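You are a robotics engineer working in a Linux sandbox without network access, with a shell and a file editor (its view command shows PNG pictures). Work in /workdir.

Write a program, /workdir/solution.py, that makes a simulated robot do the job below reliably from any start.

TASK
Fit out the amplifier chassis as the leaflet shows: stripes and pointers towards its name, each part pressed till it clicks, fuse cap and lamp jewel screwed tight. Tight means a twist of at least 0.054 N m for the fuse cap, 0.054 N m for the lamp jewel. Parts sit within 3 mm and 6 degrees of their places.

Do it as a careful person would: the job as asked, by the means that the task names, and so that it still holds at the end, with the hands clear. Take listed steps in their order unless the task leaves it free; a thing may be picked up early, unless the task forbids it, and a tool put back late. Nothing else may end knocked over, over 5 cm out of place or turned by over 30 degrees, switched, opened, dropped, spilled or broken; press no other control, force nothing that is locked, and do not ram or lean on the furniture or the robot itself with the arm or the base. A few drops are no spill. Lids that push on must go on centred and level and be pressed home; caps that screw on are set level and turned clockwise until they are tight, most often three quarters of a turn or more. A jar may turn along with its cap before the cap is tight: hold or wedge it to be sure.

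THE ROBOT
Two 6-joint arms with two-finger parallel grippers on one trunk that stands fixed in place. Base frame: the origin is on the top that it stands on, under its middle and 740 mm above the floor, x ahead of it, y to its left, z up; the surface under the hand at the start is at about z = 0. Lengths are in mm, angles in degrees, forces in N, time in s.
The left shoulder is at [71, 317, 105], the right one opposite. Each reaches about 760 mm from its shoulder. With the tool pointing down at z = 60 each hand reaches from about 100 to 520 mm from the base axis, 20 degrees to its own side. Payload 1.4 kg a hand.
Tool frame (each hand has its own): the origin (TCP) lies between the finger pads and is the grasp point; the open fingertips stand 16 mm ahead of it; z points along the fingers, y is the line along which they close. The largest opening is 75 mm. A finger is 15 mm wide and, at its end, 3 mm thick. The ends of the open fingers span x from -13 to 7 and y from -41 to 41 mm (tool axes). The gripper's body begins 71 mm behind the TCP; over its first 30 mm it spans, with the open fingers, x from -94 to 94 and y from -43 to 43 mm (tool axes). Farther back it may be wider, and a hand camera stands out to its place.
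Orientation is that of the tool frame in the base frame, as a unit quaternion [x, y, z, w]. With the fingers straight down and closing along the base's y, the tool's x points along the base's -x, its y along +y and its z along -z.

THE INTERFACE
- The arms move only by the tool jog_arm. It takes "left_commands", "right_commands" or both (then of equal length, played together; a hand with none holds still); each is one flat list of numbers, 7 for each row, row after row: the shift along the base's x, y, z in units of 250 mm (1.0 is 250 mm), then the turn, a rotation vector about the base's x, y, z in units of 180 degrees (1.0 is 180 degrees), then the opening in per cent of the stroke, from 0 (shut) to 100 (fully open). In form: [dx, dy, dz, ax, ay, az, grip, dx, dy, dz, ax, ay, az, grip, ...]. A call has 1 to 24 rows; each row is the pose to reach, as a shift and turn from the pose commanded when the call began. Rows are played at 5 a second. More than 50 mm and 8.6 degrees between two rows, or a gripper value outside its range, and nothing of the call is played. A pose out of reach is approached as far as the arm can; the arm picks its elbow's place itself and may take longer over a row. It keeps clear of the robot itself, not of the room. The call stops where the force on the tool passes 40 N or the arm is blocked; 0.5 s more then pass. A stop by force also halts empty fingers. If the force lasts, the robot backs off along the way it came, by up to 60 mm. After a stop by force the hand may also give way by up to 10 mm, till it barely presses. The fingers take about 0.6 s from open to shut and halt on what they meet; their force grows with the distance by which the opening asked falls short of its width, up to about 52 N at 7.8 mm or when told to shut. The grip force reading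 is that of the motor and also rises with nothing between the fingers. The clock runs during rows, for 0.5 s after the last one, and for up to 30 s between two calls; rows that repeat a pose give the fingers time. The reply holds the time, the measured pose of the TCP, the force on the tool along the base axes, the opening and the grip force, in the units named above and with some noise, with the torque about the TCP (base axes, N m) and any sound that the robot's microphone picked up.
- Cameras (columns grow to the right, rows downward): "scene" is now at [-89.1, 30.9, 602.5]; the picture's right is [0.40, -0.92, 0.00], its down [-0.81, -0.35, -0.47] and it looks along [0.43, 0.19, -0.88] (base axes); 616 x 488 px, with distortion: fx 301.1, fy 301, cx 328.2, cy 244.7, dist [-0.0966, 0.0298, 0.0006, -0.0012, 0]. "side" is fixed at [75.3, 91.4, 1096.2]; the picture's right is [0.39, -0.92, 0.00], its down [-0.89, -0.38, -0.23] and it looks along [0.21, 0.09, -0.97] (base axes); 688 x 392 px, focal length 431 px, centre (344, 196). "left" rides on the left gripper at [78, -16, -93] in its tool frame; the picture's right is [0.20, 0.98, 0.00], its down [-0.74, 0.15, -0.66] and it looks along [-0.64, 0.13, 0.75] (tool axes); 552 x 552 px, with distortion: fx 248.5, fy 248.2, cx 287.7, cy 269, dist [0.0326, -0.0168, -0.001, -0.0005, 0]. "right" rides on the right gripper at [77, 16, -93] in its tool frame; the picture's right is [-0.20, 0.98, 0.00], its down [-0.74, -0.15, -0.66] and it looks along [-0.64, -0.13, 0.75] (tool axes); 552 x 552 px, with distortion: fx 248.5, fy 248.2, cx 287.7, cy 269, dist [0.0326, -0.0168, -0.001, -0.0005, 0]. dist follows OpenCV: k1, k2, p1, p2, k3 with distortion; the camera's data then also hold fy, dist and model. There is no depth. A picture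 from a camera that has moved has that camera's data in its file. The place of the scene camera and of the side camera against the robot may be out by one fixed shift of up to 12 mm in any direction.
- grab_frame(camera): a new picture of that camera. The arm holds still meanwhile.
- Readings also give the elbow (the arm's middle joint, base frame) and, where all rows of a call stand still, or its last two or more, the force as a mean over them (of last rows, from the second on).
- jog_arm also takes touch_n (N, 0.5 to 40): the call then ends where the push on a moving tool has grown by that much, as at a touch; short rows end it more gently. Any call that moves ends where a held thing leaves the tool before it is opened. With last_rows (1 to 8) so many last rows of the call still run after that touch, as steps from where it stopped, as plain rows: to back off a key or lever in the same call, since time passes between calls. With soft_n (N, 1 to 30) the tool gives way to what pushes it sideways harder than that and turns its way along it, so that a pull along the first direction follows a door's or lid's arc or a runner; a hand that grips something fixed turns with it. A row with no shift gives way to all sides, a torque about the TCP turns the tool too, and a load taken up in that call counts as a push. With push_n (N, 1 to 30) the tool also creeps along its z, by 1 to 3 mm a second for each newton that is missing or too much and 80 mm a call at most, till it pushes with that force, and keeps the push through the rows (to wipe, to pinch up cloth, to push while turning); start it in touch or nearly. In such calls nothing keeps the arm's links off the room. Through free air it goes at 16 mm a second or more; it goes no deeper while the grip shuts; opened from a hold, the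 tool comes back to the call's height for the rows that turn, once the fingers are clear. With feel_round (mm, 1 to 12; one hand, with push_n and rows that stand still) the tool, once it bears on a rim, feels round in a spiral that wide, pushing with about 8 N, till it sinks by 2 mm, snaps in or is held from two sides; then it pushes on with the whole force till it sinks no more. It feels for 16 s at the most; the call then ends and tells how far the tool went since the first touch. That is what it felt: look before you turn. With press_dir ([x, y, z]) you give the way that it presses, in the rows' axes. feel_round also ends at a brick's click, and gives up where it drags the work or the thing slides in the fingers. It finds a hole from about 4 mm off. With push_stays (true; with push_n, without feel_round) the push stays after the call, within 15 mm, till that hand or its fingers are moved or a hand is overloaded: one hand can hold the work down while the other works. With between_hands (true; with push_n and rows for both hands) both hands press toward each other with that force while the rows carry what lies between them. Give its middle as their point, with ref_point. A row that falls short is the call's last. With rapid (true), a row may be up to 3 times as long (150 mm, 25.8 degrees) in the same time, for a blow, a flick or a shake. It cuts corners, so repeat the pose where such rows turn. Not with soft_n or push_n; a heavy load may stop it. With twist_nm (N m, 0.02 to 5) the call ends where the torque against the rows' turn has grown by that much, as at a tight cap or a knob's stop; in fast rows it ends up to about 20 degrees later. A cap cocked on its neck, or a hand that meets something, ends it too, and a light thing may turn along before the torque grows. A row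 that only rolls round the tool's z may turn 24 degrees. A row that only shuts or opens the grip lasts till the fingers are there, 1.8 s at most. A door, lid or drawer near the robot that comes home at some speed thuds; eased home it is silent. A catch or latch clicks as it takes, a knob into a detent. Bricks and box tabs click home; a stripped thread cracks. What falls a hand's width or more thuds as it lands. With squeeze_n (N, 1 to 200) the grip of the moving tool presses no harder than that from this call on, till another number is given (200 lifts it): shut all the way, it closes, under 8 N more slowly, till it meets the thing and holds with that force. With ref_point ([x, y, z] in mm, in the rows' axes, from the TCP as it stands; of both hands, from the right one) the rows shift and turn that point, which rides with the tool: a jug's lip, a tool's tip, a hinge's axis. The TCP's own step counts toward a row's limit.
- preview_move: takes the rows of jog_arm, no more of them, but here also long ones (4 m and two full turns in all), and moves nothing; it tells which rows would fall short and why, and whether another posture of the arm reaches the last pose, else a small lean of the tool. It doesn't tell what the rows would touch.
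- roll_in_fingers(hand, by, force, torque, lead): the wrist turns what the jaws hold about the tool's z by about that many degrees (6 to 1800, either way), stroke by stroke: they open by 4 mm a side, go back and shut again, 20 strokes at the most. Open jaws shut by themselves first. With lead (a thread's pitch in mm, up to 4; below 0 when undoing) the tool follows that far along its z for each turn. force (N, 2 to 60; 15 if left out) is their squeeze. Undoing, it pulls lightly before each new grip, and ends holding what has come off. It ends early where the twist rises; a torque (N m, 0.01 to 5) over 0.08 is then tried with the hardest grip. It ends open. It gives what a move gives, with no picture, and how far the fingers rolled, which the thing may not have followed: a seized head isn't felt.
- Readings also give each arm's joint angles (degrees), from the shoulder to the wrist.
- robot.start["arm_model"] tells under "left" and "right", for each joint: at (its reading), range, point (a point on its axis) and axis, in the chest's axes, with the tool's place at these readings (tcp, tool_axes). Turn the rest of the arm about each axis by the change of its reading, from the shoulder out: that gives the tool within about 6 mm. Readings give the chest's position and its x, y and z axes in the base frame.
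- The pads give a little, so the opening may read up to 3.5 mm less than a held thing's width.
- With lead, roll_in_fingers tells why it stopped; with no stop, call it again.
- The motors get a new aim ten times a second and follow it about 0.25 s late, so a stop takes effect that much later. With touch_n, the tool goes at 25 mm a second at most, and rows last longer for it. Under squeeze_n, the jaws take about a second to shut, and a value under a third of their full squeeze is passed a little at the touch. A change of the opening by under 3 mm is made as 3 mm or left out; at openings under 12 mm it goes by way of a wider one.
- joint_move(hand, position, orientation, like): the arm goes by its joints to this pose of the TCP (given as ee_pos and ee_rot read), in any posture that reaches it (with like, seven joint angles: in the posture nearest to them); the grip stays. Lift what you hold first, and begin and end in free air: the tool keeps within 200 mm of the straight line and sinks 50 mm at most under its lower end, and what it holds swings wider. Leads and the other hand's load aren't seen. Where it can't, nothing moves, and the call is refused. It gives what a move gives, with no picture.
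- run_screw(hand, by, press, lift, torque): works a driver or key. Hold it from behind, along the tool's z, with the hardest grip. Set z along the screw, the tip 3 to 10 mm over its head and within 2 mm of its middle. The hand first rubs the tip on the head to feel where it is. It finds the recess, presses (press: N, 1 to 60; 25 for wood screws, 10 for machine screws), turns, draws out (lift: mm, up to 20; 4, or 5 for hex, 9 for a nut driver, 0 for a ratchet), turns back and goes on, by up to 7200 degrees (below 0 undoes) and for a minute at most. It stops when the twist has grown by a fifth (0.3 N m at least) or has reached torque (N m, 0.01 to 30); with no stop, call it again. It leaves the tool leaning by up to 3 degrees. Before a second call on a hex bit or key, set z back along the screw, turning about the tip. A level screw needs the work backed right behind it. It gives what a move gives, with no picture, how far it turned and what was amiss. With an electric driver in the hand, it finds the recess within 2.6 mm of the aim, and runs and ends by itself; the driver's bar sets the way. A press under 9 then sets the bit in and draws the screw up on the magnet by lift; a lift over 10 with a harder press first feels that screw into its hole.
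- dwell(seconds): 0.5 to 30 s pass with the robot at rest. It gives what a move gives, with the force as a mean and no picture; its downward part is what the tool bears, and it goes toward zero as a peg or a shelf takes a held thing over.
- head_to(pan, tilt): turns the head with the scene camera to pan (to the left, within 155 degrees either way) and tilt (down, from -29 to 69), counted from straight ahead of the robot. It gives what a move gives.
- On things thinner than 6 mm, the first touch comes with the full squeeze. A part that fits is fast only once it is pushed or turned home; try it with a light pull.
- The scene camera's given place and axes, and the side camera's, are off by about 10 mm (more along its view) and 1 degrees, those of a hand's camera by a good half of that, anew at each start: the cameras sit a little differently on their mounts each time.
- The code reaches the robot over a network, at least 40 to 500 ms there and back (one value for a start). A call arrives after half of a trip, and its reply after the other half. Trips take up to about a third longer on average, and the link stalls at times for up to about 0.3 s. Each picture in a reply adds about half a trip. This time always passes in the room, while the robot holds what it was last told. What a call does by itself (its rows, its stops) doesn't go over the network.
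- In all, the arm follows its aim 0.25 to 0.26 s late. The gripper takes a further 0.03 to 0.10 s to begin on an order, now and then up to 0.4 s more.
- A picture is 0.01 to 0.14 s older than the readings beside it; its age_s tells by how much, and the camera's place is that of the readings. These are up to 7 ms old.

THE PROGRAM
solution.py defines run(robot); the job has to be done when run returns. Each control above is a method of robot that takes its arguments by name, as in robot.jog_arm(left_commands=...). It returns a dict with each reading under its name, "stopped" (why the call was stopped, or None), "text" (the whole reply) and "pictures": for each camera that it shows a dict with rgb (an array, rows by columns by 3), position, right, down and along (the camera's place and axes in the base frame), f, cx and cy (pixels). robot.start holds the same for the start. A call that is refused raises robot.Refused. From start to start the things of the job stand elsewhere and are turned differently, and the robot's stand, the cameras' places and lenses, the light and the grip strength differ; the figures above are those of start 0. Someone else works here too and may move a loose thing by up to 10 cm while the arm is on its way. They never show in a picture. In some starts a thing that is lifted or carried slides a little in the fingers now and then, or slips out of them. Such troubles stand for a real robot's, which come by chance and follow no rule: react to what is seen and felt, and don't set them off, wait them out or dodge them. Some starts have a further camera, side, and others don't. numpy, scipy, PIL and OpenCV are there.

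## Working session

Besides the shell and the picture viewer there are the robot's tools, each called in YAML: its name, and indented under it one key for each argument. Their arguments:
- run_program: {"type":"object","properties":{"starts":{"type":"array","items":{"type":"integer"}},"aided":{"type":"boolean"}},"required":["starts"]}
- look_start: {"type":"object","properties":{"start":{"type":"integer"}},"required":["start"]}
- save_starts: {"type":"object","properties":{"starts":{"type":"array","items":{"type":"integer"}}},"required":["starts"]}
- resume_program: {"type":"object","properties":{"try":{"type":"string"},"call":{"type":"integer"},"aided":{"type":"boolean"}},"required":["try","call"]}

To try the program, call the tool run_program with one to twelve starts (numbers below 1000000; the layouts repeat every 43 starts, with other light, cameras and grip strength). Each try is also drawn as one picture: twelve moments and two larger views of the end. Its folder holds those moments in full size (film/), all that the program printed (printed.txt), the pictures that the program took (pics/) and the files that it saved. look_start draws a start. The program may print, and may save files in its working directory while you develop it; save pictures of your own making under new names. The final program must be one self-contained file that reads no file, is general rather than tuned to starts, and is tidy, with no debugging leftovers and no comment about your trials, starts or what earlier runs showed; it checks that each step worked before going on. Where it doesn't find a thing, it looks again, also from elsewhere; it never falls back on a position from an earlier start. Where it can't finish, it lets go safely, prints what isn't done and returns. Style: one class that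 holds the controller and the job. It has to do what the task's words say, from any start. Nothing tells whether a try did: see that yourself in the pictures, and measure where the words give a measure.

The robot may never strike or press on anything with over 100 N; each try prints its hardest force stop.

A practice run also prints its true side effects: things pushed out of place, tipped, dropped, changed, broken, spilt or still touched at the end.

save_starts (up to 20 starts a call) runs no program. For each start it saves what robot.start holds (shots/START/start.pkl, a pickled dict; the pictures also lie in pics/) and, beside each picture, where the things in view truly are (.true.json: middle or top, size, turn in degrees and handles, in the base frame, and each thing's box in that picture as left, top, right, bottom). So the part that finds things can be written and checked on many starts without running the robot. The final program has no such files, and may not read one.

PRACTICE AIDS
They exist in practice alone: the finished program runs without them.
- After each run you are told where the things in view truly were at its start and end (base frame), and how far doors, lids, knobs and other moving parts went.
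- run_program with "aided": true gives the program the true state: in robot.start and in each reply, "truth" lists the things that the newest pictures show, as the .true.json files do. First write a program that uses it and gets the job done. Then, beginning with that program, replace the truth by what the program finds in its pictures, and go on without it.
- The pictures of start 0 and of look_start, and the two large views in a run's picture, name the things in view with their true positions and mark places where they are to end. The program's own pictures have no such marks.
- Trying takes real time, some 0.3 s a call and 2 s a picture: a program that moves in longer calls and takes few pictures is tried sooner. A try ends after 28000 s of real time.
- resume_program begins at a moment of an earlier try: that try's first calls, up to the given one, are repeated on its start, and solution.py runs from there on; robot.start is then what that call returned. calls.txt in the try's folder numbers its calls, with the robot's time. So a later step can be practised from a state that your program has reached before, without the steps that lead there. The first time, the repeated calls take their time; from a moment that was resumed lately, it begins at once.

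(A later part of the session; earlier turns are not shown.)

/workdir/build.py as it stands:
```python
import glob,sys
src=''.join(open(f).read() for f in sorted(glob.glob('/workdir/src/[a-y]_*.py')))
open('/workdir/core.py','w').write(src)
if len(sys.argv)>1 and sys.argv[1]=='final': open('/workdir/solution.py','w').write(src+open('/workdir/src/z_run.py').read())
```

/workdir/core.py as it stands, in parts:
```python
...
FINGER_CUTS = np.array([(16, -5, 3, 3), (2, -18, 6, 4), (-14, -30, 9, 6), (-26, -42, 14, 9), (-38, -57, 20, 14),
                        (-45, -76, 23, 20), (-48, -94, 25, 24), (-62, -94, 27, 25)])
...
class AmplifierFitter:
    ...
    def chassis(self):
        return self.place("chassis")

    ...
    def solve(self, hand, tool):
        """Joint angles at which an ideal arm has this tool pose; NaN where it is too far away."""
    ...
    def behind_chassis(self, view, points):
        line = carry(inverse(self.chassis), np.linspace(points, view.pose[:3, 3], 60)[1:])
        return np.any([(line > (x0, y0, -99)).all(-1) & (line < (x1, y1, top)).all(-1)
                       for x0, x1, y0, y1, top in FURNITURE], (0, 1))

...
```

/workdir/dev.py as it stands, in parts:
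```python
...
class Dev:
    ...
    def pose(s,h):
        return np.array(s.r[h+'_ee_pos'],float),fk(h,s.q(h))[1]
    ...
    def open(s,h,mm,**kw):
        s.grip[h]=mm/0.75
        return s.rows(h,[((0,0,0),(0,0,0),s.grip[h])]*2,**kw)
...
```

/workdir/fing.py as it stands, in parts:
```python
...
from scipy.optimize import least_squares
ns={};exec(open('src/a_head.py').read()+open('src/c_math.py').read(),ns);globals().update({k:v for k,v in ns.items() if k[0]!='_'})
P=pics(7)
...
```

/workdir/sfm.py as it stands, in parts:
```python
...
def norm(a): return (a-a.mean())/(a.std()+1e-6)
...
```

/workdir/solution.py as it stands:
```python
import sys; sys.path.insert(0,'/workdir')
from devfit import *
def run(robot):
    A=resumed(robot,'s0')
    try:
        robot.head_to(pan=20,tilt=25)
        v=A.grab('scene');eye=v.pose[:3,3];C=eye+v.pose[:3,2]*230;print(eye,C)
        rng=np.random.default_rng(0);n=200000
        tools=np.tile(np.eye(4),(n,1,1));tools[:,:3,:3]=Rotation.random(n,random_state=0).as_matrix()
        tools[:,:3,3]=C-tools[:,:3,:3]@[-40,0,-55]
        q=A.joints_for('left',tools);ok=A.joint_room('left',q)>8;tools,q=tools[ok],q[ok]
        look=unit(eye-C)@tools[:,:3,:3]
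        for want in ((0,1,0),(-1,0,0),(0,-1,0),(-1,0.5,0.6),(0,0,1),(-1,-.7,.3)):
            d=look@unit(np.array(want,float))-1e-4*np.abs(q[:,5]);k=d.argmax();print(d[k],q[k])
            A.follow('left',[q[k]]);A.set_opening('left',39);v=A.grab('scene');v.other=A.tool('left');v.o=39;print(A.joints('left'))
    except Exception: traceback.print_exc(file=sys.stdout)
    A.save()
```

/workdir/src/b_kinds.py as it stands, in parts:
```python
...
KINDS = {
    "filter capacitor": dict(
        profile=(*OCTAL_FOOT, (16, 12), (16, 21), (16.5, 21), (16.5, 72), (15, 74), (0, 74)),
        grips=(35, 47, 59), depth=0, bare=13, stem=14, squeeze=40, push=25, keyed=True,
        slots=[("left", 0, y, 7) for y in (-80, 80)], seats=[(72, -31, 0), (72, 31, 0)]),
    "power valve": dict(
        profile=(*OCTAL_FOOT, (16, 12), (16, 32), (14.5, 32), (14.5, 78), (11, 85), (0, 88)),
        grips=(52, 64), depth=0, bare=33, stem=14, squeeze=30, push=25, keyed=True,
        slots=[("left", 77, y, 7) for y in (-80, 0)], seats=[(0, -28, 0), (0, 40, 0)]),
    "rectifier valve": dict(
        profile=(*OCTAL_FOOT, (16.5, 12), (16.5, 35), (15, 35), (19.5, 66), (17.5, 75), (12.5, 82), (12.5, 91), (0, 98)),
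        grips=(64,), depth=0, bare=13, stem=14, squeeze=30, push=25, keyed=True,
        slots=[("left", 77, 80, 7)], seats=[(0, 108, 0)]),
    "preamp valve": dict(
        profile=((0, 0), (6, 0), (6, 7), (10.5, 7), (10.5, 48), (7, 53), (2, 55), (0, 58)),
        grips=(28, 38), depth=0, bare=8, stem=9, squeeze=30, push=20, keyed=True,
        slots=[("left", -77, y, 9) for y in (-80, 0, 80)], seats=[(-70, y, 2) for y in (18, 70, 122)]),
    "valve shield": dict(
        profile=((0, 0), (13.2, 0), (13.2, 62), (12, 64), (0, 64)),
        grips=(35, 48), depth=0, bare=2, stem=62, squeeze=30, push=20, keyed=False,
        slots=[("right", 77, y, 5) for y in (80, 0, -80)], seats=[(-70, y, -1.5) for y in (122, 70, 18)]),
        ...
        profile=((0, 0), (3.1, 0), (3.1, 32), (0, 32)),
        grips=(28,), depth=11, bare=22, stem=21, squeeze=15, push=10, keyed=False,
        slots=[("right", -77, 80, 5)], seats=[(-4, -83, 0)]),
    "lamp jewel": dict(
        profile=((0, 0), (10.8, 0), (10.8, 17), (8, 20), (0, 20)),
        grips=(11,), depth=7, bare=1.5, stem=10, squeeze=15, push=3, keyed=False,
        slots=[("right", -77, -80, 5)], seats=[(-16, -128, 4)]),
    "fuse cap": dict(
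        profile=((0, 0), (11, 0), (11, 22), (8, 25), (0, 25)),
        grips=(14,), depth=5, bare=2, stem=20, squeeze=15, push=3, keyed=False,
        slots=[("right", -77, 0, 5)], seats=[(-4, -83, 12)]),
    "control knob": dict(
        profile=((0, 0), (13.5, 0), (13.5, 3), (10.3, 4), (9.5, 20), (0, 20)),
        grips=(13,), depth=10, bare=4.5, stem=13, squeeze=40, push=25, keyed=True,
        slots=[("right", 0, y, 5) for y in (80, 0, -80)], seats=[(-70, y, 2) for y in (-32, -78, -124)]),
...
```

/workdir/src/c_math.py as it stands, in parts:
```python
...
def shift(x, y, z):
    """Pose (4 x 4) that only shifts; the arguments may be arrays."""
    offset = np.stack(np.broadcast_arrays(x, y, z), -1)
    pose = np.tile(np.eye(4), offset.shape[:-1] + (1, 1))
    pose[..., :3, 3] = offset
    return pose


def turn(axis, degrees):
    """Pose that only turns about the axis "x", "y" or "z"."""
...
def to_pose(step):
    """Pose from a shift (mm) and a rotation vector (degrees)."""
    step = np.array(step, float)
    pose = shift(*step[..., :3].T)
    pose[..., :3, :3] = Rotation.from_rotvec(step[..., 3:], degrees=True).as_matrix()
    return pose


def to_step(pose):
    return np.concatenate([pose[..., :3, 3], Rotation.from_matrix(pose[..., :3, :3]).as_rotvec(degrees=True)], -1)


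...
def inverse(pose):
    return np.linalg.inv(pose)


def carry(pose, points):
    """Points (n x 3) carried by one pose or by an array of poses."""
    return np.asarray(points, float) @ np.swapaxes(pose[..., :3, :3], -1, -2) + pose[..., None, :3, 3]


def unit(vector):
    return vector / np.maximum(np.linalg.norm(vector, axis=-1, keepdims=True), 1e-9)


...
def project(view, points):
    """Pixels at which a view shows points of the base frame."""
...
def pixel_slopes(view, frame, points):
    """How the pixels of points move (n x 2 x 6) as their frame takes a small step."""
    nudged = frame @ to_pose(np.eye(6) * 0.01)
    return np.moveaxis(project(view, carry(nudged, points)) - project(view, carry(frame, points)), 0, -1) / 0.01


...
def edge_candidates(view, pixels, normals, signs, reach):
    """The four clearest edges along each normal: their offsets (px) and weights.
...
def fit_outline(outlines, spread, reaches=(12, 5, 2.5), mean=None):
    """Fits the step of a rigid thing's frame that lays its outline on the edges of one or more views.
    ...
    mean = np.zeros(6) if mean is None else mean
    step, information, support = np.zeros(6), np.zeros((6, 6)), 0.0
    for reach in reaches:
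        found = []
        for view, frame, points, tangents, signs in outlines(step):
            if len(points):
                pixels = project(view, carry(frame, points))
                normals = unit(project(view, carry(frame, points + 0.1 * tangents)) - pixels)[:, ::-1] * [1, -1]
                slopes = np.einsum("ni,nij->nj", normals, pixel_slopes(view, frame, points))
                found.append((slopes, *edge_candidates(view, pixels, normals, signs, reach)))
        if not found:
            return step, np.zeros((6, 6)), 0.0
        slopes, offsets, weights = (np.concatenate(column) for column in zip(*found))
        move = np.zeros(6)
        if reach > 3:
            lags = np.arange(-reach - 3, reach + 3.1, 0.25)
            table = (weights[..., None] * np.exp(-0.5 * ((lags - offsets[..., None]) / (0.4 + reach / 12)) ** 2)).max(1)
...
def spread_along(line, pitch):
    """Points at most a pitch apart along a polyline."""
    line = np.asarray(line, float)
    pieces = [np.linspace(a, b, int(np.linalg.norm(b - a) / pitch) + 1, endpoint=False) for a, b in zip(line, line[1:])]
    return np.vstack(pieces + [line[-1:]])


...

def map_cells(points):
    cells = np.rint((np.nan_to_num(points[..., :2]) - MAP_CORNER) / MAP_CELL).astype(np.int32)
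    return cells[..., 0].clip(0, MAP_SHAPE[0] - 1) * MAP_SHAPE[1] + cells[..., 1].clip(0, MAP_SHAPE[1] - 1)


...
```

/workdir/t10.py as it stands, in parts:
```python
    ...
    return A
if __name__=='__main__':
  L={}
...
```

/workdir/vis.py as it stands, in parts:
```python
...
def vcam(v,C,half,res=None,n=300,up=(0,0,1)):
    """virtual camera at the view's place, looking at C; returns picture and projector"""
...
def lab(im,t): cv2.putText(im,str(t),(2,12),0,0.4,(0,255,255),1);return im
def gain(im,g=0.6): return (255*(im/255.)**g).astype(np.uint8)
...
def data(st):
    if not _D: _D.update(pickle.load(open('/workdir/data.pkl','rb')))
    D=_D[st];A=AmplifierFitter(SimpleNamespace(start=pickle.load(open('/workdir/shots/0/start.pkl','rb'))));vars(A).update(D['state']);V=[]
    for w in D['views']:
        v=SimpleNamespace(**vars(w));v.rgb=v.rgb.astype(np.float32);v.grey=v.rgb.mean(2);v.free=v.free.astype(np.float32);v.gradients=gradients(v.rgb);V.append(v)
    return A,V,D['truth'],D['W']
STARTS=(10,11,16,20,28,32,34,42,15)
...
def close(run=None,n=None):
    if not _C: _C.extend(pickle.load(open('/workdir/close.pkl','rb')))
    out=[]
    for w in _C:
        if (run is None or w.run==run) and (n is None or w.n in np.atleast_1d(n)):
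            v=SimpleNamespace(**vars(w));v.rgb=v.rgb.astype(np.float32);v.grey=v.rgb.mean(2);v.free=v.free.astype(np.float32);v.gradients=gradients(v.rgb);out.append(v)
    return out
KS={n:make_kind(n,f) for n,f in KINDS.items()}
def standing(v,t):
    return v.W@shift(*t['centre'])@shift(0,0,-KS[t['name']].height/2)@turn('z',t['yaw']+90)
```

View /workdir/v/a.png

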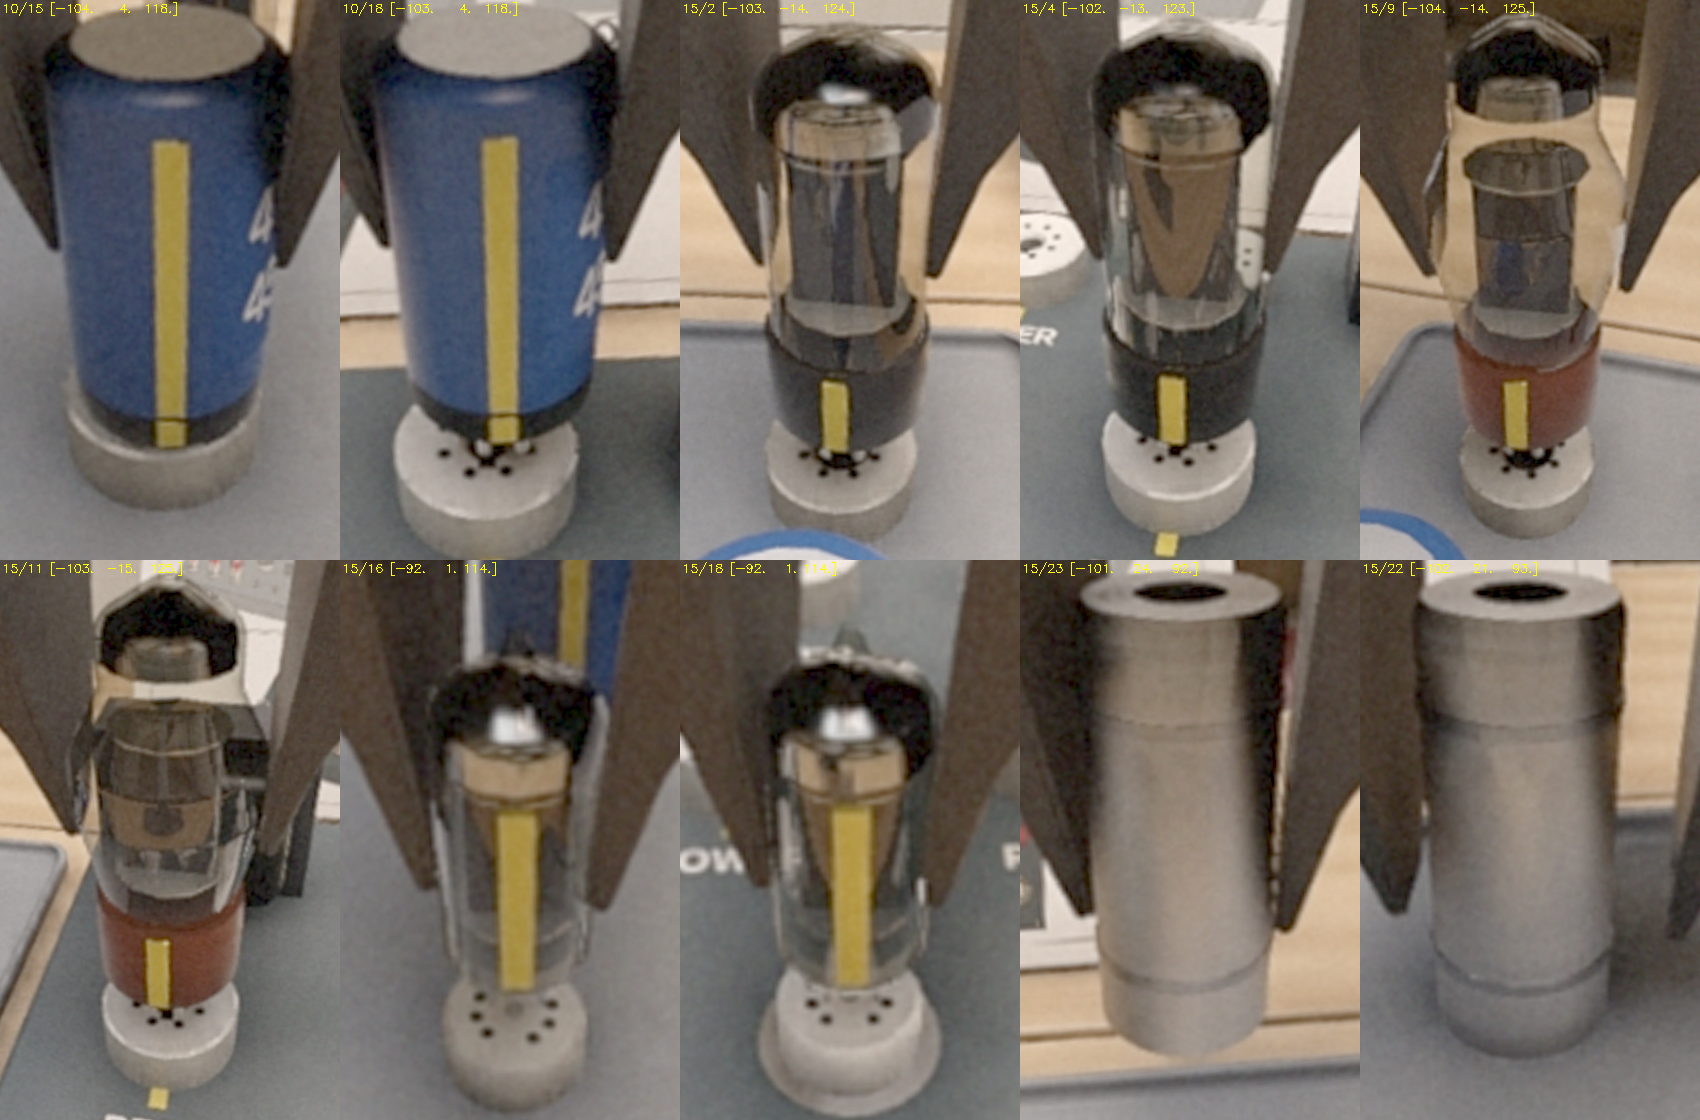

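```bash
cd /workdir && python3 - <<'E'
s=open('src/c_math.py').read()
a=s.index('def map_cells')
s=s[:a]+'''def inside_body(profile, points, slack=0.0):
    radii, heights = np.transpose(profile)
    return np.hypot(points[..., 0], points[..., 1]) < np.interp(points[..., 2], heights, radii, -99, -99) + slack


def inside_gripper(opening, points, slack=1.5):
    x, y, z = np.moveaxis(points, -1, 0)
    far, thickness = (np.interp(z, FINGER_CUTS[::-1, 0], FINGER_CUTS[::-1, k]) for k in (1, 2))
    behind_pad = np.abs(y) - opening / 2
    finger = (z < 16 + slack) & (x > far - slack) & (behind_pad > 0) & (behind_pad < thickness + slack)
    return (x < 6 + slack) & (finger | (z < -56 + slack) & (np.abs(y) < 50))


def body_outline(kind, eye, pitch=1.5):
    """Points and tangents of a part's silhouette and rims as they show from a point in its frame."""
    profile, points, tangents = np.array(kind.profile, float), [], []
    normals = np.diff(profile, axis=0)[:, ::-1] * [1, -1]
    distance, towards = np.hypot(*eye[:2]), np.arctan2(eye[1], eye[0])
    for k, (radius, height) in enumerate(profile[1:-1]):
        angles = np.linspace(-np.pi, np.pi, int(2 * np.pi * radius / pitch) + 4, endpoint=False)
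        sight = np.stack([distance * np.cos(angles) - radius, np.full_like(angles, eye[2] - height)])
        below, above = normals[k:k + 2] @ sight > 0
        angles = towards + angles[(below | above) if height in kind.rims else (below != above)]
        points.append(np.stack([radius * np.cos(angles), radius * np.sin(angles), np.full_like(angles, height)], 1))
        tangents.append(np.stack([-np.sin(angles), np.cos(angles), 0 * angles], 1))
    for low, high, normal in zip(profile, profile[1:], normals):
        cosine = normal @ (low - [0, eye[2]]) / (normal[0] * distance + 1e-9)
        if abs(cosine) < 1:
            count = int(np.linalg.norm(high - low) / pitch) + 1
            line = low + (high - low) * (np.arange(count)[:, None] + 0.5) / count
            for angle in towards + np.arccos(cosine) * np.array([-1, 1]):
                plane = np.array([(np.cos(angle), np.sin(angle), 0), (0, 0, 1)])
                points.append(line @ plane)
                tangents.append(np.tile(unit(high - low) @ plane, (count, 1)))
    return np.vstack(points), np.vstack(tangents)


def stripe_outline(kind, pitch=1.5):
    """Points and tangents of the edges of a part's stripe or pointer."""
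    line = spread_along([(-radius, 0, height) for radius, height in kind.stripe], pitch)
    middles, along, across = (line[1:] + line[:-1]) / 2, unit(np.diff(line, axis=0)), np.array([0, 1.0, 0])
    ends = [end + share * kind.stripe_width * across for end in line[[0, -1]] for share in (-0.25, 0, 0.25)]
    points = np.vstack([middles - across * kind.stripe_width / 2, middles + across * kind.stripe_width / 2, ends])
    return points, np.vstack([along, along, np.tile(across, (6, 1))])


def behind_body(kind, points, eye):
    """Which points on a part, in its frame, the part itself hides."""
    rays = points[:, None] + unit(eye - points)[:, None] * np.geomspace(1.5, 70, 16)[:, None]
    return inside_body(kind.profile, rays, -0.3).any(1)


'''+s[a:]
open('src/c_math.py','w').write(s)
s=open('src/b_kinds.py').read()
rep={'grips=(35, 47, 59)':'rims=(12, 20, 74), stripe=((16.8, 12.5), (16.8, 66)), stripe_width=5,',
'grips=(52, 64)':'rims=(12, 32), stripe=((16.3, 13), (16.3, 31)), stripe_width=5,',
'grips=(64,)':'rims=(12, 35), stripe=((16.8, 13), (16.8, 33)), stripe_width=5,',
'grips=(28, 38)':'rims=(), stripe=((10.8, 9), (10.8, 42)), stripe_width=5,',
'grips=(35, 48)':'rims=(0, 64), stripe=None,',
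'grips=(28,)':'rims=(32,), stripe=None,',
'grips=(11,)':'rims=(0, 20), stripe=None,',
'grips=(14,)':'rims=(0, 25), stripe=None,',
'grips=(13,)':'rims=(3, 4, 20), stripe=((10.4, 5), (9.7, 20.1), (1, 20.1)), stripe_width=1.8,'}
for k,v in rep.items(): s=s.replace('        '+k,'        '+v+'\n        '+k)
open('src/b_kinds.py','w').write(s)
E
python3 build.py
cat >> vis.py <<'E'
def overlay(v,k,P,n=420,crop=0.3,half=None,c=(0,255,0),label=''):
    im,pr=vcam(v,carry(P,[(0,0,k.height/2)])[0],half or max(k.height*0.55,k.radius*1.5)+4,n=n,up=P[:3,2]+1e-3)
    im=gain(im,0.55);e=carry(inverse(P),[v.pose[:3,3]])[0]
    p,_=body_outline(k,e)
    if k.stripe: p=np.vstack([p,stripe_outline(k)[0]])
    p=p[~behind_body(k,p,e)]
    for u in pr(carry(P,p)): cv2.circle(im,tuple(int(round(x*4)) for x in u),3,c,-1,cv2.LINE_AA,2)
    return lab(np.ascontiguousarray(im[:,int(n*(.5-crop)):int(n*(.5+crop))]),label)
def grid(ims,cols,name='v/a.png'):
    ims=list(ims)+[ims[0]*0]*(-len(ims)%cols)
    cv2.imwrite(name,np.vstack([np.hstack(ims[i:i+cols]) for i in range(0,len(ims),cols)]))
E
cat > t25.py <<'E'
from vis import *
ims=[]
for run,n in ((21,1),(21,4),(21,8),(21,11),(16,15),(16,18),(21,15),(21,18)):
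    v=close(run,n)[0];t=v.near;k=KS[t['name']];P=standing(v,t)
    ims.append(overlay(v,k,P,420,0.5,24,label=f'{run}/{n} {carry(inverse(P),[v.pose[:3,3]])[0].round()}'))
grid(ims,4)
E
python3 t25.py
```

```text
(no output)
```

View /workdir/v/a.png

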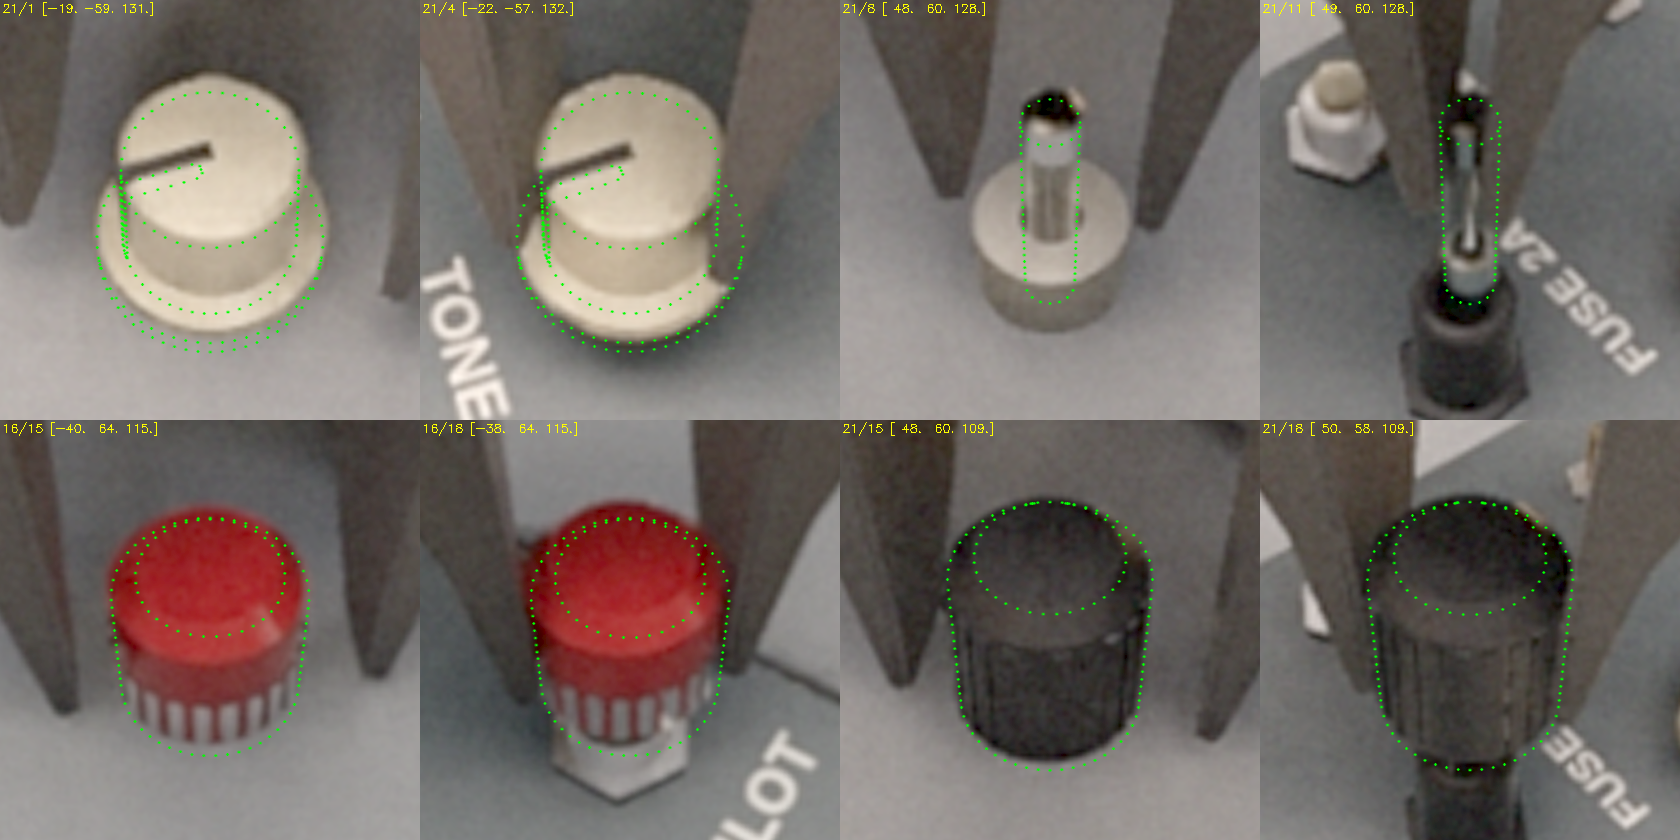

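```bash
cd /workdir && cat > src/g_find.py <<'E'

    # ------------------------------------------------------------ measuring a part

    def hidden(self, view, points, part):
        """Which of these points lie outside a view, or behind the hand, the chassis or another part."""
        eye = view.pose[:3, 3]
        pixels = project(view, points)
        hidden = ((pixels < 3) | (pixels > np.array(view.grey.shape[::-1]) - 4)).any(1)
        hidden |= self.behind_chassis(view, points)
        distances = np.linalg.norm(points - eye, axis=1, keepdims=True)
        steps = np.arange(70, 165, 2.5)
        rays = eye + ((points - eye) / distances)[:, None] * steps[:, None]
        hidden |= (inside_gripper(view.opening, carry(inverse(view.tool), rays)) & (steps < distances - 3)).any(1)
        rays = np.linspace(points, eye, 50)[1:]
        for other, pose in view.parts:
            if other is not part and np.linalg.norm(rays[::3, ::10] - pose[:3, 3], axis=-1).min() < 130:
                hidden |= inside_body(other.kind.profile, carry(inverse(pose), rays), 1.0).any(0)
        return hidden

    def part_outline(self, view, part, pose, sunk, striped):
        """Points and tangents of the edges that a part at this pose shows in a view, in the part's frame."""
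        eye = carry(inverse(pose), view.pose[None, :3, 3])[0]
        points, tangents = body_outline(part.kind, eye)
        if striped:
            points, tangents = (np.vstack(pair) for pair in zip((points, tangents), stripe_outline(part.kind)))
        shown = (points[:, 2] >= sunk) & ~behind_body(part.kind, points, eye) & ~self.hidden(view, carry(pose, points), part)
        return points[shown], tangents[shown]

    def fit_part(self, part, pose, views, spread, frame=None, sunk=-1.0, striped=False, reaches=(10, 4, 2)):
        """Lays a part's outline on the edges of the views, moving it within a spread about a frame.

        Returns its pose and the share of its outline that lies on an edge."""
        frame = pose if frame is None else frame
        within = inverse(frame) @ pose

        def outlines(step):
            moved = frame @ to_pose(step)
            for view in views:
                points, tangents = self.part_outline(view, part, moved @ within, sunk, striped)
                yield view, moved, carry(within, points), tangents @ within[:3, :3].T, np.zeros(len(points))

        step, _, support = fit_outline(outlines, np.array(spread, float), reaches)
        return frame @ to_pose(step) @ within, support
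E
git mv -k src/g_grasp.py src/h_grasp.py 2>/dev/null || mv src/g_grasp.py src/h_grasp.py
python3 - <<'E'
s=open('/workdir/src/b_kinds.py').read()
s=s.replace("profile=((0, 0), (13.5, 0), (13.5, 3), (10.3, 4), (9.5, 20), (0, 20))","profile=((0, 0), (13.3, 0), (13.3, 3), (10, 3), (10, 20), (0, 20))").replace("rims=(3, 4, 20), stripe=((10.4, 5), (9.7, 20.1), (1, 20.1))","rims=(3, 20), stripe=((10.2, 5), (10.2, 20.2), (0.1, 20.2))")
s=s.replace("(10.8, 0), (10.8, 17), (8, 20), (0, 20)","(11, 0), (11, 18), (9, 20), (0, 20)").replace("rims=(0, 20)","rims=(18,)")
s=s.replace("(11, 0), (11, 22), (8, 25)","(11, 0), (11, 22), (9, 25)").replace("rims=(0, 25)","rims=(22,)")
s=s.replace("(16, 12), (16, 21), (16.5, 21), (16.5, 72), (15, 74), (0, 74)","(16, 12), (16, 20), (16.5, 20.01), (16.5, 70), (15.3, 73), (12.5, 74), (0, 74)")
s=s.replace("(14.5, 78), (11, 85), (0, 88)","(14.5, 75), (12.5, 81), (8, 85.5), (0, 88)")
s=s.replace("(15, 35), (19.5, 66), (17.5, 75), (12.5, 82), (12.5, 91), (0, 98)","(15, 35), (17.3, 48), (19.5, 62), (17.5, 71), (13.5, 79), (13, 88), (9, 94), (0, 98)")
s=s.replace("(10.5, 48), (7, 53), (2, 55), (0, 58)","(10.5, 47), (8.5, 51), (2, 54), (1, 58), (0, 58)")
s=s.replace("(13.2, 0), (13.2, 62), (12, 64), (0, 64)","(13.2, 0), (13.2, 64), (6, 64), (0, 64)").replace("rims=(0, 64)","rims=(64,)")
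open('/workdir/src/b_kinds.py','w').write(s)
E
python3 build.py
cat > prof.py <<'E'
from vis import *
import sys
A0,_,_,_=data(10)
def instances(name):
    k=KS[name];out=[]
    def add(A,v,truth,W):
        ps=[(SimpleNamespace(kind=KS[t['name']]),W@shift(*t['centre'])@shift(0,0,-KS[t['name']].height/2)@turn('z',t['yaw']+90),t) for t in truth if t['name'] in KS and t['tilt']<3]
        for p,P,t in ps:
            if t['name']!=name: continue
            d=np.linalg.norm(P[:3,3]-v.pose[:3,3])
            inhand=v.opening<2*k.radius+3 and np.linalg.norm(carry(inverse(v.tool),[P[:3,3]])[0,:2])<40
            if d<(270 if k.height>30 else 230) and (v.fixes or d<170):
                out.append((A,v,p,P,[(a,b) for a,b,_ in ps],inhand))
    for st in STARTS:
        A,V,T,W=data(st)
        for v in V: add(A,v,T,W)
    for v in CL:
        A=SimpleNamespace(c=v.chassis);add(A,v,v.truth,v.W)
    return out
CL=[v for r in (10,15,16,21) for v in close(r) if getattr(v,'tag','') not in('touch','over')]
def refine(name):
    k=KS[name];I=instances(name);rng=np.random.default_rng(0)
    if len(I)>90: I=sorted(I,key=lambda i:np.linalg.norm(i[3][:3,3]-i[1].pose[:3,3])*rng.uniform(.7,1.3))[:90]
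    prof=np.array(k.profile,float);st=np.array(k.stripe,float) if k.stripe else np.zeros((0,2));allv=np.vstack([prof,st]);v0=allv.copy()
    ur,ir=np.unique(allv[:,0].round(1),return_inverse=True);uz,iz=np.unique(allv[:,1].round(1),return_inverse=True)
    rimi=[i for i,(r,z) in enumerate(prof) if z in k.rims]
    n=len(ur)+len(uz)+1;x=np.zeros(n);w0=getattr(k,'stripe_width',0)
    pr=np.r_[np.where(ur>0.05,1.,1e-3),np.where((uz>0),1.5,1e-3),1.]
    poses=[i[3] for i in I];sunk=8 if 'valve' in name and 'shield' not in name or 'cap' in name and 'fuse' not in name else 14 if 'glass' in name else -1
    for it in range(6):
        H=np.diag(pr**-2.);b=-x/pr**2;sup=[];offs=[]
        for j,(A,v,p,P,ps,inh) in enumerate(I):
            A0.places[0]=A.c if hasattr(A,'c') else A.chassis;v.parts=ps
            sp=np.array([.8,.8,.5,1 if inh else .2,1 if inh else .2,.7])
            if it==0: poses[j],s=A0.fit_part(p,P,[v],sp*1.5,sunk=sunk,striped=bool(k.stripe),reaches=(5,2.5))
            Q=poses[j];pts,tan=A0.part_outline(v,p,Q,sunk,bool(k.stripe))
            if len(pts)<25: continue
            px=project(v,carry(Q,pts));nr=unit(project(v,carry(Q,pts+.1*tan))-px)[:,::-1]*[1,-1]
            S=np.einsum('ni,nij->nj',nr,pixel_slopes(v,Q,pts));o,w=edge_candidates(v,px,nr,np.zeros(len(pts)),2.5)
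            pull=w*np.exp(-.5*(o/(1.0 if it<3 else .6))**2);sup.append(pull.max(1).mean());pull/=pull.sum(1,keepdims=True)+.15
            rz=np.c_[np.hypot(pts[:,0],pts[:,1]),pts[:,2]];rad=unit(pts*[1,1,0]);J=np.zeros((len(pts),n))
            iss=np.zeros(len(pts),bool)
            if k.stripe: iss=(np.linalg.norm(pts[:,None]-stripe_outline(k)[0],axis=-1).min(1)<1e-6);rz[iss,0]=-pts[iss,0];rad[iss]=[-1,0,0]
            a,c=allv[:-1],allv[1:];t=(((rz[:,None]-a)*(c-a)).sum(-1)/(((c-a)**2).sum(-1)+1e-9)).clip(0,1);d=np.linalg.norm(a+t[...,None]*(c-a)-rz[:,None],axis=-1)
            seg=np.arange(len(a));d[:,seg==len(prof)-1]=99;d[np.ix_(iss,seg<len(prof))]=99;d[np.ix_(~iss,seg>=len(prof)-1)]=99
            f=d.argmin(1);t=t[np.arange(len(f)),f];dr=(S[:,:3]*rad).sum(1);N=np.arange(len(f))
            for e,ww in((f,1-t),(f+1,t)): np.add.at(J,(N,ir[e]),dr*ww);np.add.at(J,(N,len(ur)+iz[e]),S[:,2]*ww)
            J[iss,-1]=(S[:,1]*pts[:,1]/max(getattr(k,'stripe_width',1),1e-3))[iss]
            Wt=pull.sum(1)*.5;g=(pull*o).sum(1)*.5;cur=to_step(inverse(P)@Q)
            Hs=S.T*Wt@S+np.diag(sp**-2.);bs=S.T@g-cur/sp**2;C=J.T*Wt@S
            H+=J.T*Wt@J-C@np.linalg.solve(Hs,C.T);b+=J.T@g-C@np.linalg.solve(Hs,bs)
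            poses[j]=Q@to_pose(np.linalg.solve(Hs,bs));offs.append(cur)
        x+=np.linalg.solve(H,b)
        allv=np.c_[v0[:,0]+x[ir],v0[:,1]+x[len(ur)+iz]];allv[:len(prof),1]=np.maximum.accumulate(allv[:len(prof),1])
        k.profile=[tuple(a) for a in allv[:len(prof)]];k.rims=[allv[i,1] for i in rimi]
        if k.stripe: k.stripe=[tuple(a) for a in allv[len(prof):]];k.stripe_width=w0+x[-1]
    f=lambda a:tuple(tuple(float(round(x,1)) for x in r) for r in a)
    print(name,len(I),'support',np.percentile(sup,[10,50,90]),'off',np.mean(offs,0),np.std(offs,0));print('  ',f(k.profile),f(k.stripe) if k.stripe else '',round(getattr(k,'stripe_width',0),1),flush=True)
    return I,poses
if __name__=='__main__':
    ims=[]
    for name in KINDS:
        I,poses=refine(name);o=np.argsort([np.linalg.norm(i[3][:3,3]-i[1].pose[:3,3]) for i in I])
        for j in o[[2,len(o)//2]]: ims.append(overlay(I[j][1],KS[name],poses[j],440,0.31,max(KS[name].height*.55+4,24)))
    grid(ims,6)
E
time python3 prof.py
```

```text
filter capacitor 51 support [0.56 0.66 0.72] off [-0.17  0.41 -0.01 -0.14 -0.04 -0.07] [0.72 0.78 0.35 0.14 0.11 0.3 ]
   ((0.0, 0.0), (3.9, 0.0), (3.9, 14.2), (16.0, 14.2), (16.0, 21.2), (16.4, 21.2), (16.4, 73.2), (16.0, 74.1), (12.5, 76.3), (0.0, 76.3)) ((16.5, 14.6), (16.5, 70.1)) 4.4
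power valve 40 support [0.37 0.52 0.58] off [-0.18  0.4   0.24 -0.06  0.07  0.1 ] [0.83 0.53 0.39 0.16 0.32 0.28]
   ((0.0, 0.0), (3.9, 0.0), (3.9, 13.4), (15.9, 13.4), (15.9, 36.9), (14.6, 36.9), (14.6, 79.1), (13.3, 83.4), (7.8, 89.2), (0.0, 91.9)) ((16.1, 13.7), (16.1, 34.5)) 4.4
rectifier valve 6 support [0.43 0.44 0.51] off [ 0.05  0.21  0.24 -0.12  0.2   0.07] [0.88 0.4  0.35 0.19 0.33 0.14]
   ((0.0, 0.0), (3.9, 0.0), (3.9, 14.1), (16.2, 14.1), (16.2, 36.9), (14.1, 36.9), (17.2, 47.4), (19.6, 63.1), (18.2, 70.6), (13.5, 80.6), (12.9, 89.1), (10.0, 93.8), (0.0, 99.1)) ((16.5, 14.5), (16.5, 34.8)) 4.5
preamp valve 90 support [0.44 0.6  0.74] off [-0.09  0.14  0.03  0.   -0.01 -0.03] [0.49 0.56 0.16 0.05 0.05 0.2 ]
   ((-0.0, 0.0), (6.0, 0.0), (6.0, 7.0), (10.6, 7.0), (10.6, 47.1), (9.0, 50.8), (1.2, 55.5), (1.1, 59.1), (-0.0, 59.1)) ((10.8, 9.7), (10.8, 42.9)) 4.3
valve shield 90 support [0.37 0.49 0.62] off [ 0.31 -0.14  0.23  0.    0.06 -0.  ] [0.52 0.69 0.31 0.12 0.28 0.  ]
   ((0.0, 0.0), (13.0, 0.0), (13.0, 64.6), (5.6, 64.6), (0.0, 64.6))  0
glass fuse 58 support [0.31 0.51 0.65] off [ 0.07 -0.07 -0.    0.    0.   -0.  ] [0.38 0.28 0.1  0.01 0.02 0.  ]
   ((0.0, -0.0), (2.8, -0.0), (2.8, 33.3), (0.0, 33.3))  0
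lamp jewel 21 support [0.56 0.67 0.74] off [ 0.34 -0.62  0.22  0.09  0.1   0.  ] [0.59 0.35 0.14 0.23 0.23 0.  ]
   ((0.0, 0.0), (10.6, 0.0), (10.6, 17.7), (8.9, 20.0), (0.0, 20.0))  0
fuse cap 36 support [0.49 0.69 0.77] off [ 0.07 -0.11  0.2   0.05 -0.03 -0.  ] [0.59 0.86 0.16 0.24 0.16 0.  ]
   ((0.0, 0.0), (11.1, 0.0), (11.1, 21.7), (8.6, 24.3), (0.0, 24.3))  0
control knob 83 support [0.59 0.67 0.74] off [ 0.3  -0.14  0.18  0.01 -0.   -0.01] [0.66 0.75 0.22 0.07 0.07 0.11]
   ((-0.0, 0.0), (13.5, 0.0), (13.5, 4.1), (10.0, 4.1), (10.0, 19.8), (-0.0, 19.8)) ((10.7, 6.0), (10.7, 21.0), (-0.1, 21.0)) 2.0
real	0m37.987s
user	0m44.478s
sys	0m2.627s
```

View /workdir/v/a.png

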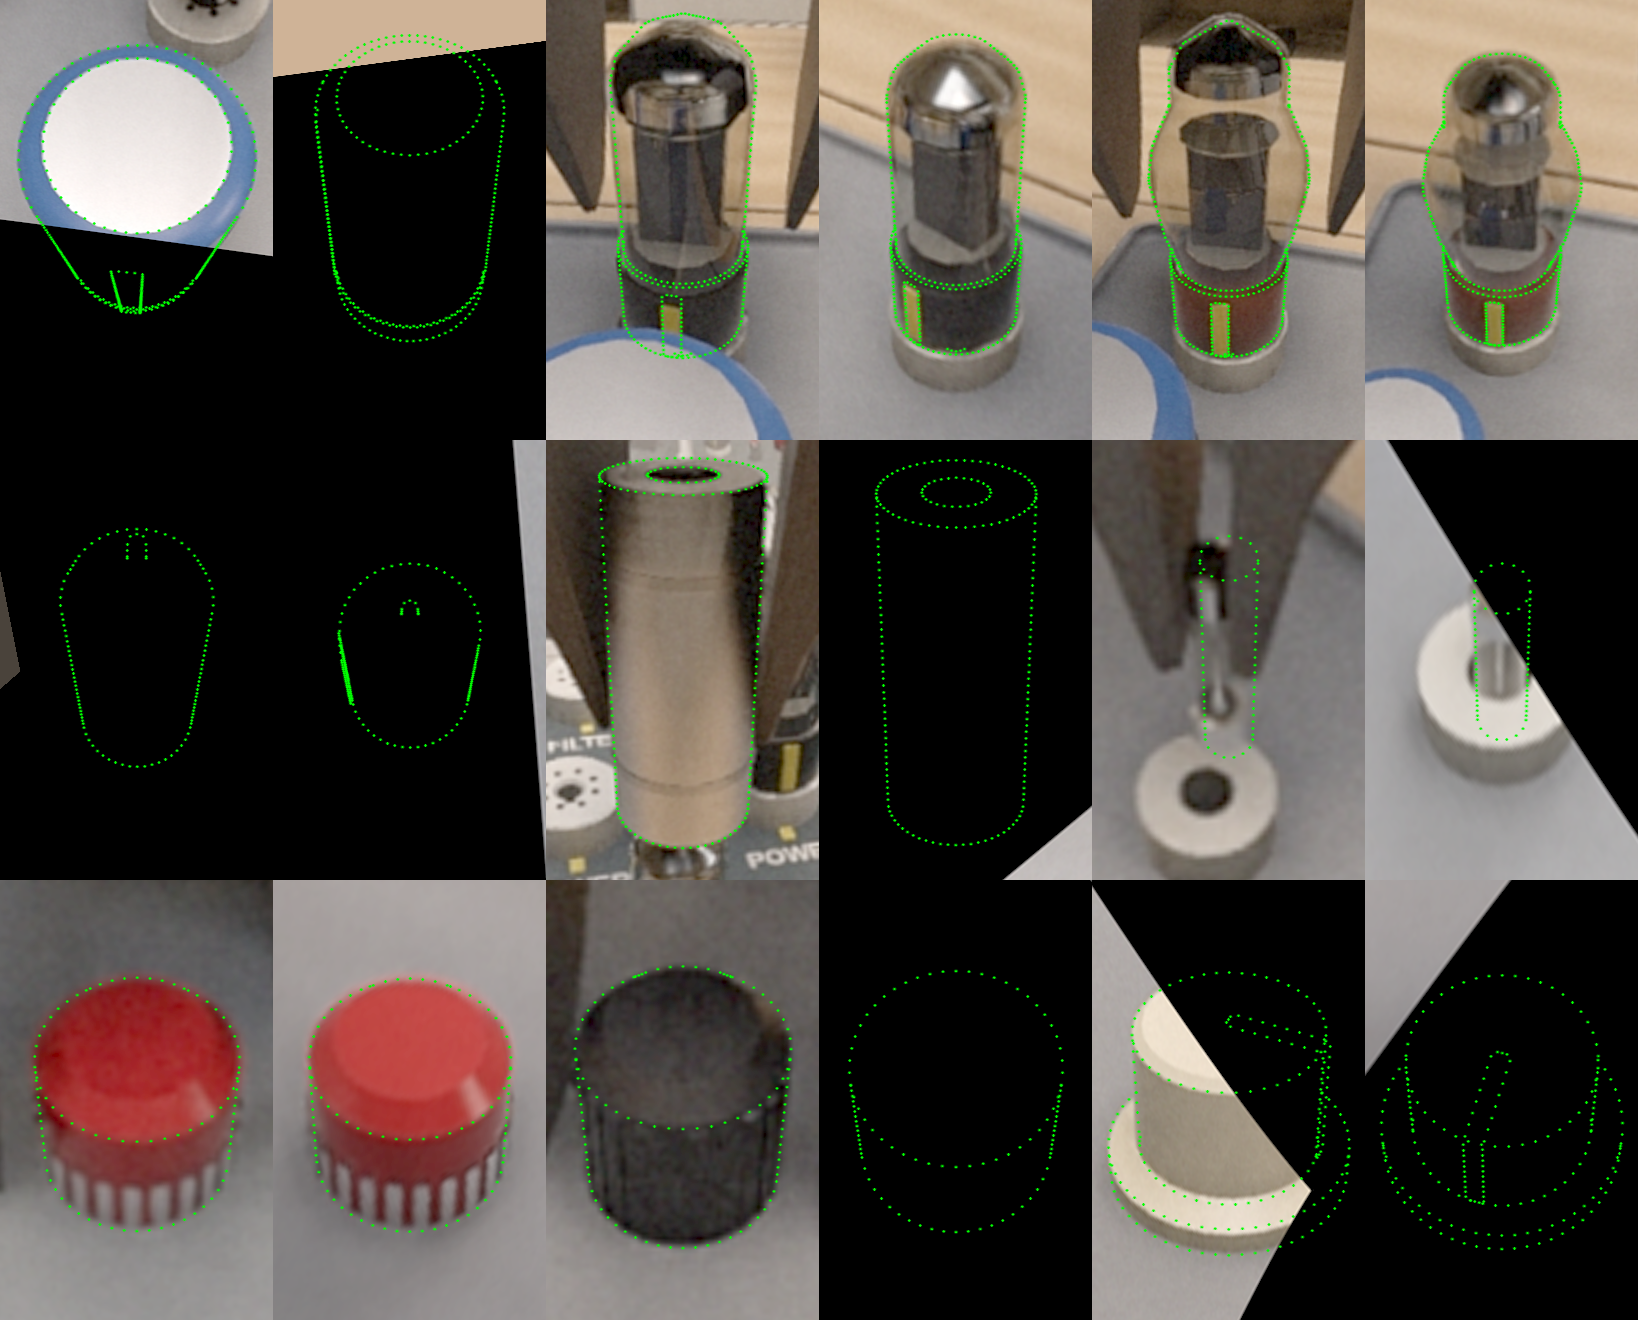

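```bash
cd /workdir && cat > src/b_kinds.py <<'E'

# ---------------------------------------------------------------- the parts (origin: foot; the stripe faces -x)

OCTAL_FOOT = ((0, 0), (3.9, 0), (3.9, 14))
# profile: radius and height; grips: heights to take it at; depth: how far ahead of the TCP it is held;
# bare: the fingertips stay above this height; stem: how deep it sits in its socket; push: what seats it (N);
# slots: where it waits (tray, x, y, height); seats: where it goes on the chassis.
KINDS = {
    "filter capacitor": dict(
        profile=(*OCTAL_FOOT, (16, 14), (16, 21), (16.4, 21.1), (16.4, 73), (15.6, 74.8), (12.5, 76.2), (0, 76.2)),
        rims=(14, 21, 76.2), stripe=((16.5, 14.6), (16.5, 70)), stripe_width=4.4,
        grips=(35, 47, 59), depth=0, bare=15, stem=14, squeeze=40, push=25, keyed=True,
        slots=[("left", 0, y, 7) for y in (-80, 80)], seats=[(72, -31, 0), (72, 31, 0)]),
    "power valve": dict(
        profile=(*OCTAL_FOOT, (15.9, 14), (15.9, 36.8), (14.6, 36.9), (14.6, 79), (13.2, 83.4), (7.8, 89.2), (0, 91.8)),
        rims=(14, 36.8), stripe=((16.1, 14.3), (16.1, 34.7)), stripe_width=4.4,
        grips=(52, 64), depth=0, bare=37, stem=14, squeeze=30, push=25, keyed=True,
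        slots=[("left", 77, y, 7) for y in (-80, 0)], seats=[(0, -28, 0), (0, 40, 0)]),
    "rectifier valve": dict(
        profile=(*OCTAL_FOOT, (16.2, 14), (16.2, 36.8), (14.1, 36.9), (17.2, 47.4), (19.6, 63), (18.2, 70.6),
                 (13.5, 80.6), (12.9, 89), (10, 93.8), (0, 99)),
        rims=(14, 36.8), stripe=((16.4, 14.4), (16.4, 34.8)), stripe_width=4.4,
        grips=(63,), depth=0, bare=15, stem=14, squeeze=30, push=25, keyed=True,
        slots=[("left", 77, 80, 7)], seats=[(0, 108, 0)]),
    "preamp valve": dict(
        profile=((0, 0), (6, 0), (6, 9), (10.6, 9), (10.6, 47), (9, 50.8), (1.2, 55.5), (1.1, 59), (0, 59)),
        rims=(), stripe=((10.8, 9.7), (10.8, 42.9)), stripe_width=4.4,
        grips=(28, 38), depth=0, bare=10, stem=9, squeeze=30, push=20, keyed=True,
        slots=[("left", -77, y, 9) for y in (-80, 0, 80)], seats=[(-70, y, 2) for y in (18, 70, 122)]),
    "valve shield": dict(
        profile=((0, 0), (13, 0), (13, 64.5), (5.6, 64.5), (0, 64.5)),
        rims=(64.5,), stripe=None,
        grips=(35, 48), depth=0, bare=2, stem=62, squeeze=30, push=20, keyed=False,
        slots=[("right", 77, y, 5) for y in (80, 0, -80)], seats=[(-70, y, -1.5) for y in (122, 70, 18)]),
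    "glass fuse": dict(
        profile=((0, 0), (2.9, 0), (2.9, 33), (0, 33)),
        rims=(33,), stripe=None,
        grips=(28,), depth=11, bare=22, stem=21, squeeze=15, push=10, keyed=False,
        slots=[("right", -77, 80, 5)], seats=[(-4, -83, 0)]),
    "lamp jewel": dict(
        profile=((0, 0), (10.6, 0), (10.6, 17.7), (8.9, 20), (0, 20)),
        rims=(17.7,), stripe=None,
        grips=(11,), depth=7, bare=1.5, stem=10, squeeze=15, push=3, keyed=False,
        slots=[("right", -77, -80, 5)], seats=[(-16, -128, 4)]),
    "fuse cap": dict(
        profile=((0, 0), (11.1, 0), (11.1, 21.7), (8.6, 24.4), (0, 24.4)),
        rims=(21.7,), stripe=None,
        grips=(14,), depth=5, bare=2, stem=20, squeeze=15, push=3, keyed=False,
        slots=[("right", -77, 0, 5)], seats=[(-4, -83, 12)]),
    "control knob": dict(
        profile=((0, 0), (13.5, 0), (13.5, 4), (10, 4), (10, 19.9), (0, 19.9)),
        rims=(4, 19.9), stripe=((10.6, 6), (10.6, 20.8), (0, 20.8)), stripe_width=2,
        grips=(13,), depth=10, bare=4.5, stem=13, squeeze=40, push=25, keyed=True,
        slots=[("right", 0, y, 5) for y in (80, 0, -80)], seats=[(-70, y, 2) for y in (-32, -78, -124)]),
}
E
python3 build.py
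sed -i "s/shift(0,0,-KS\[t\['name'\]\].height\/2)/shift(0,0,-HT[t['name']]\/2)/" vis.py prof.py
cat >> vis.py <<'E'
HT=dict(zip(KINDS,(74,88,98,58,64,32,20,25,20)))
E
cat > t26.py <<'E'
from vis import *
for st in STARTS:
    A,V,T,W=data(st)
    print(st,*[f"{v.hand[0]}{np.round(v.tray_colour).astype(int)}" for v in V if hasattr(v,'tray_colour')])
A,V,T,W=data(10)
for t in T: 
    if t['tilt']>3: print(t)
E
python3 t26.py
```

```text
10 r[103 105 110] r[113 115 120] r[118 118 124] r[120 122 129] l[94 93 98] l[87 88 92] l[104 103 103] l[111 109 112]
11 r[112 111 112] r[117 117 119] r[127 125 128] r[105 104 107] l[111 106 105] l[98 95 97] l[97 93 94] l[119 113 114] l[123 118 118]
16 r[119 118 121] r[110 108 111] r[113 111 113] r[114 112 114] l[101 101 104] l[105 105 106] l[106 105 105] l[112 111 111]
20 r[131 137 142] r[86 90 94] r[ 96 100 103] r[90 95 99] l[96 97 99] l[93 92 95] l[109 108 111] l[126 124 126] l[112 110 111]
28 r[127 117 113] r[121 110 106] r[123 112 110] r[133 122 119] l[116 115 118] l[120 118 119] l[142 139 139] l[135 132 133]
32 r[115 115 117] r[108 107 110] r[105 106 109] r[102 102 105] l[113 119 127] l[101 106 112] l[113 117 123] l[140 144 151] l[134 139 146]
34 r[106 110 117] r[110 114 121] r[118 120 128] r[105 111 118] l[118 116 120] l[101 100 105] l[100  99 103] l[108 107 111] l[111 108 113]
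42 r[ 94  97 102] r[108 111 116] r[116 120 125] r[113 116 120] r[92 95 99] r[74 77 79] l[97 93 96] l[106 102 103] l[106 101 102] l[94 90 93] l[105 100 102] l[96 93 96] l[117 112 114]
15 r[129 121 118] r[101  96  97] r[129 121 119] r[110 104 107] r[112 105 104] r[104  98  96] l[112 109 109] l[94 93 93] l[114 110 108] l[113 110 108] l[87 84 84] l[119 115 113] l[110 106 105] l[108 105 103]
{'name': 'rectifier valve', 'centre': [400.0, 728.0, 25.0], 'size': [39.0, 39.0, 98.0], 'yaw': -87.0, 'tilt': 93, 'foot_top_z': [0.0, 49.0]}
{'name': 'power valve', 'centre': [421.0, 669.0, 33.0], 'size': [32.0, 32.0, 88.0], 'yaw': 132.0, 'tilt': 73, 'foot_top_z': [1.0, 65.0]}
```

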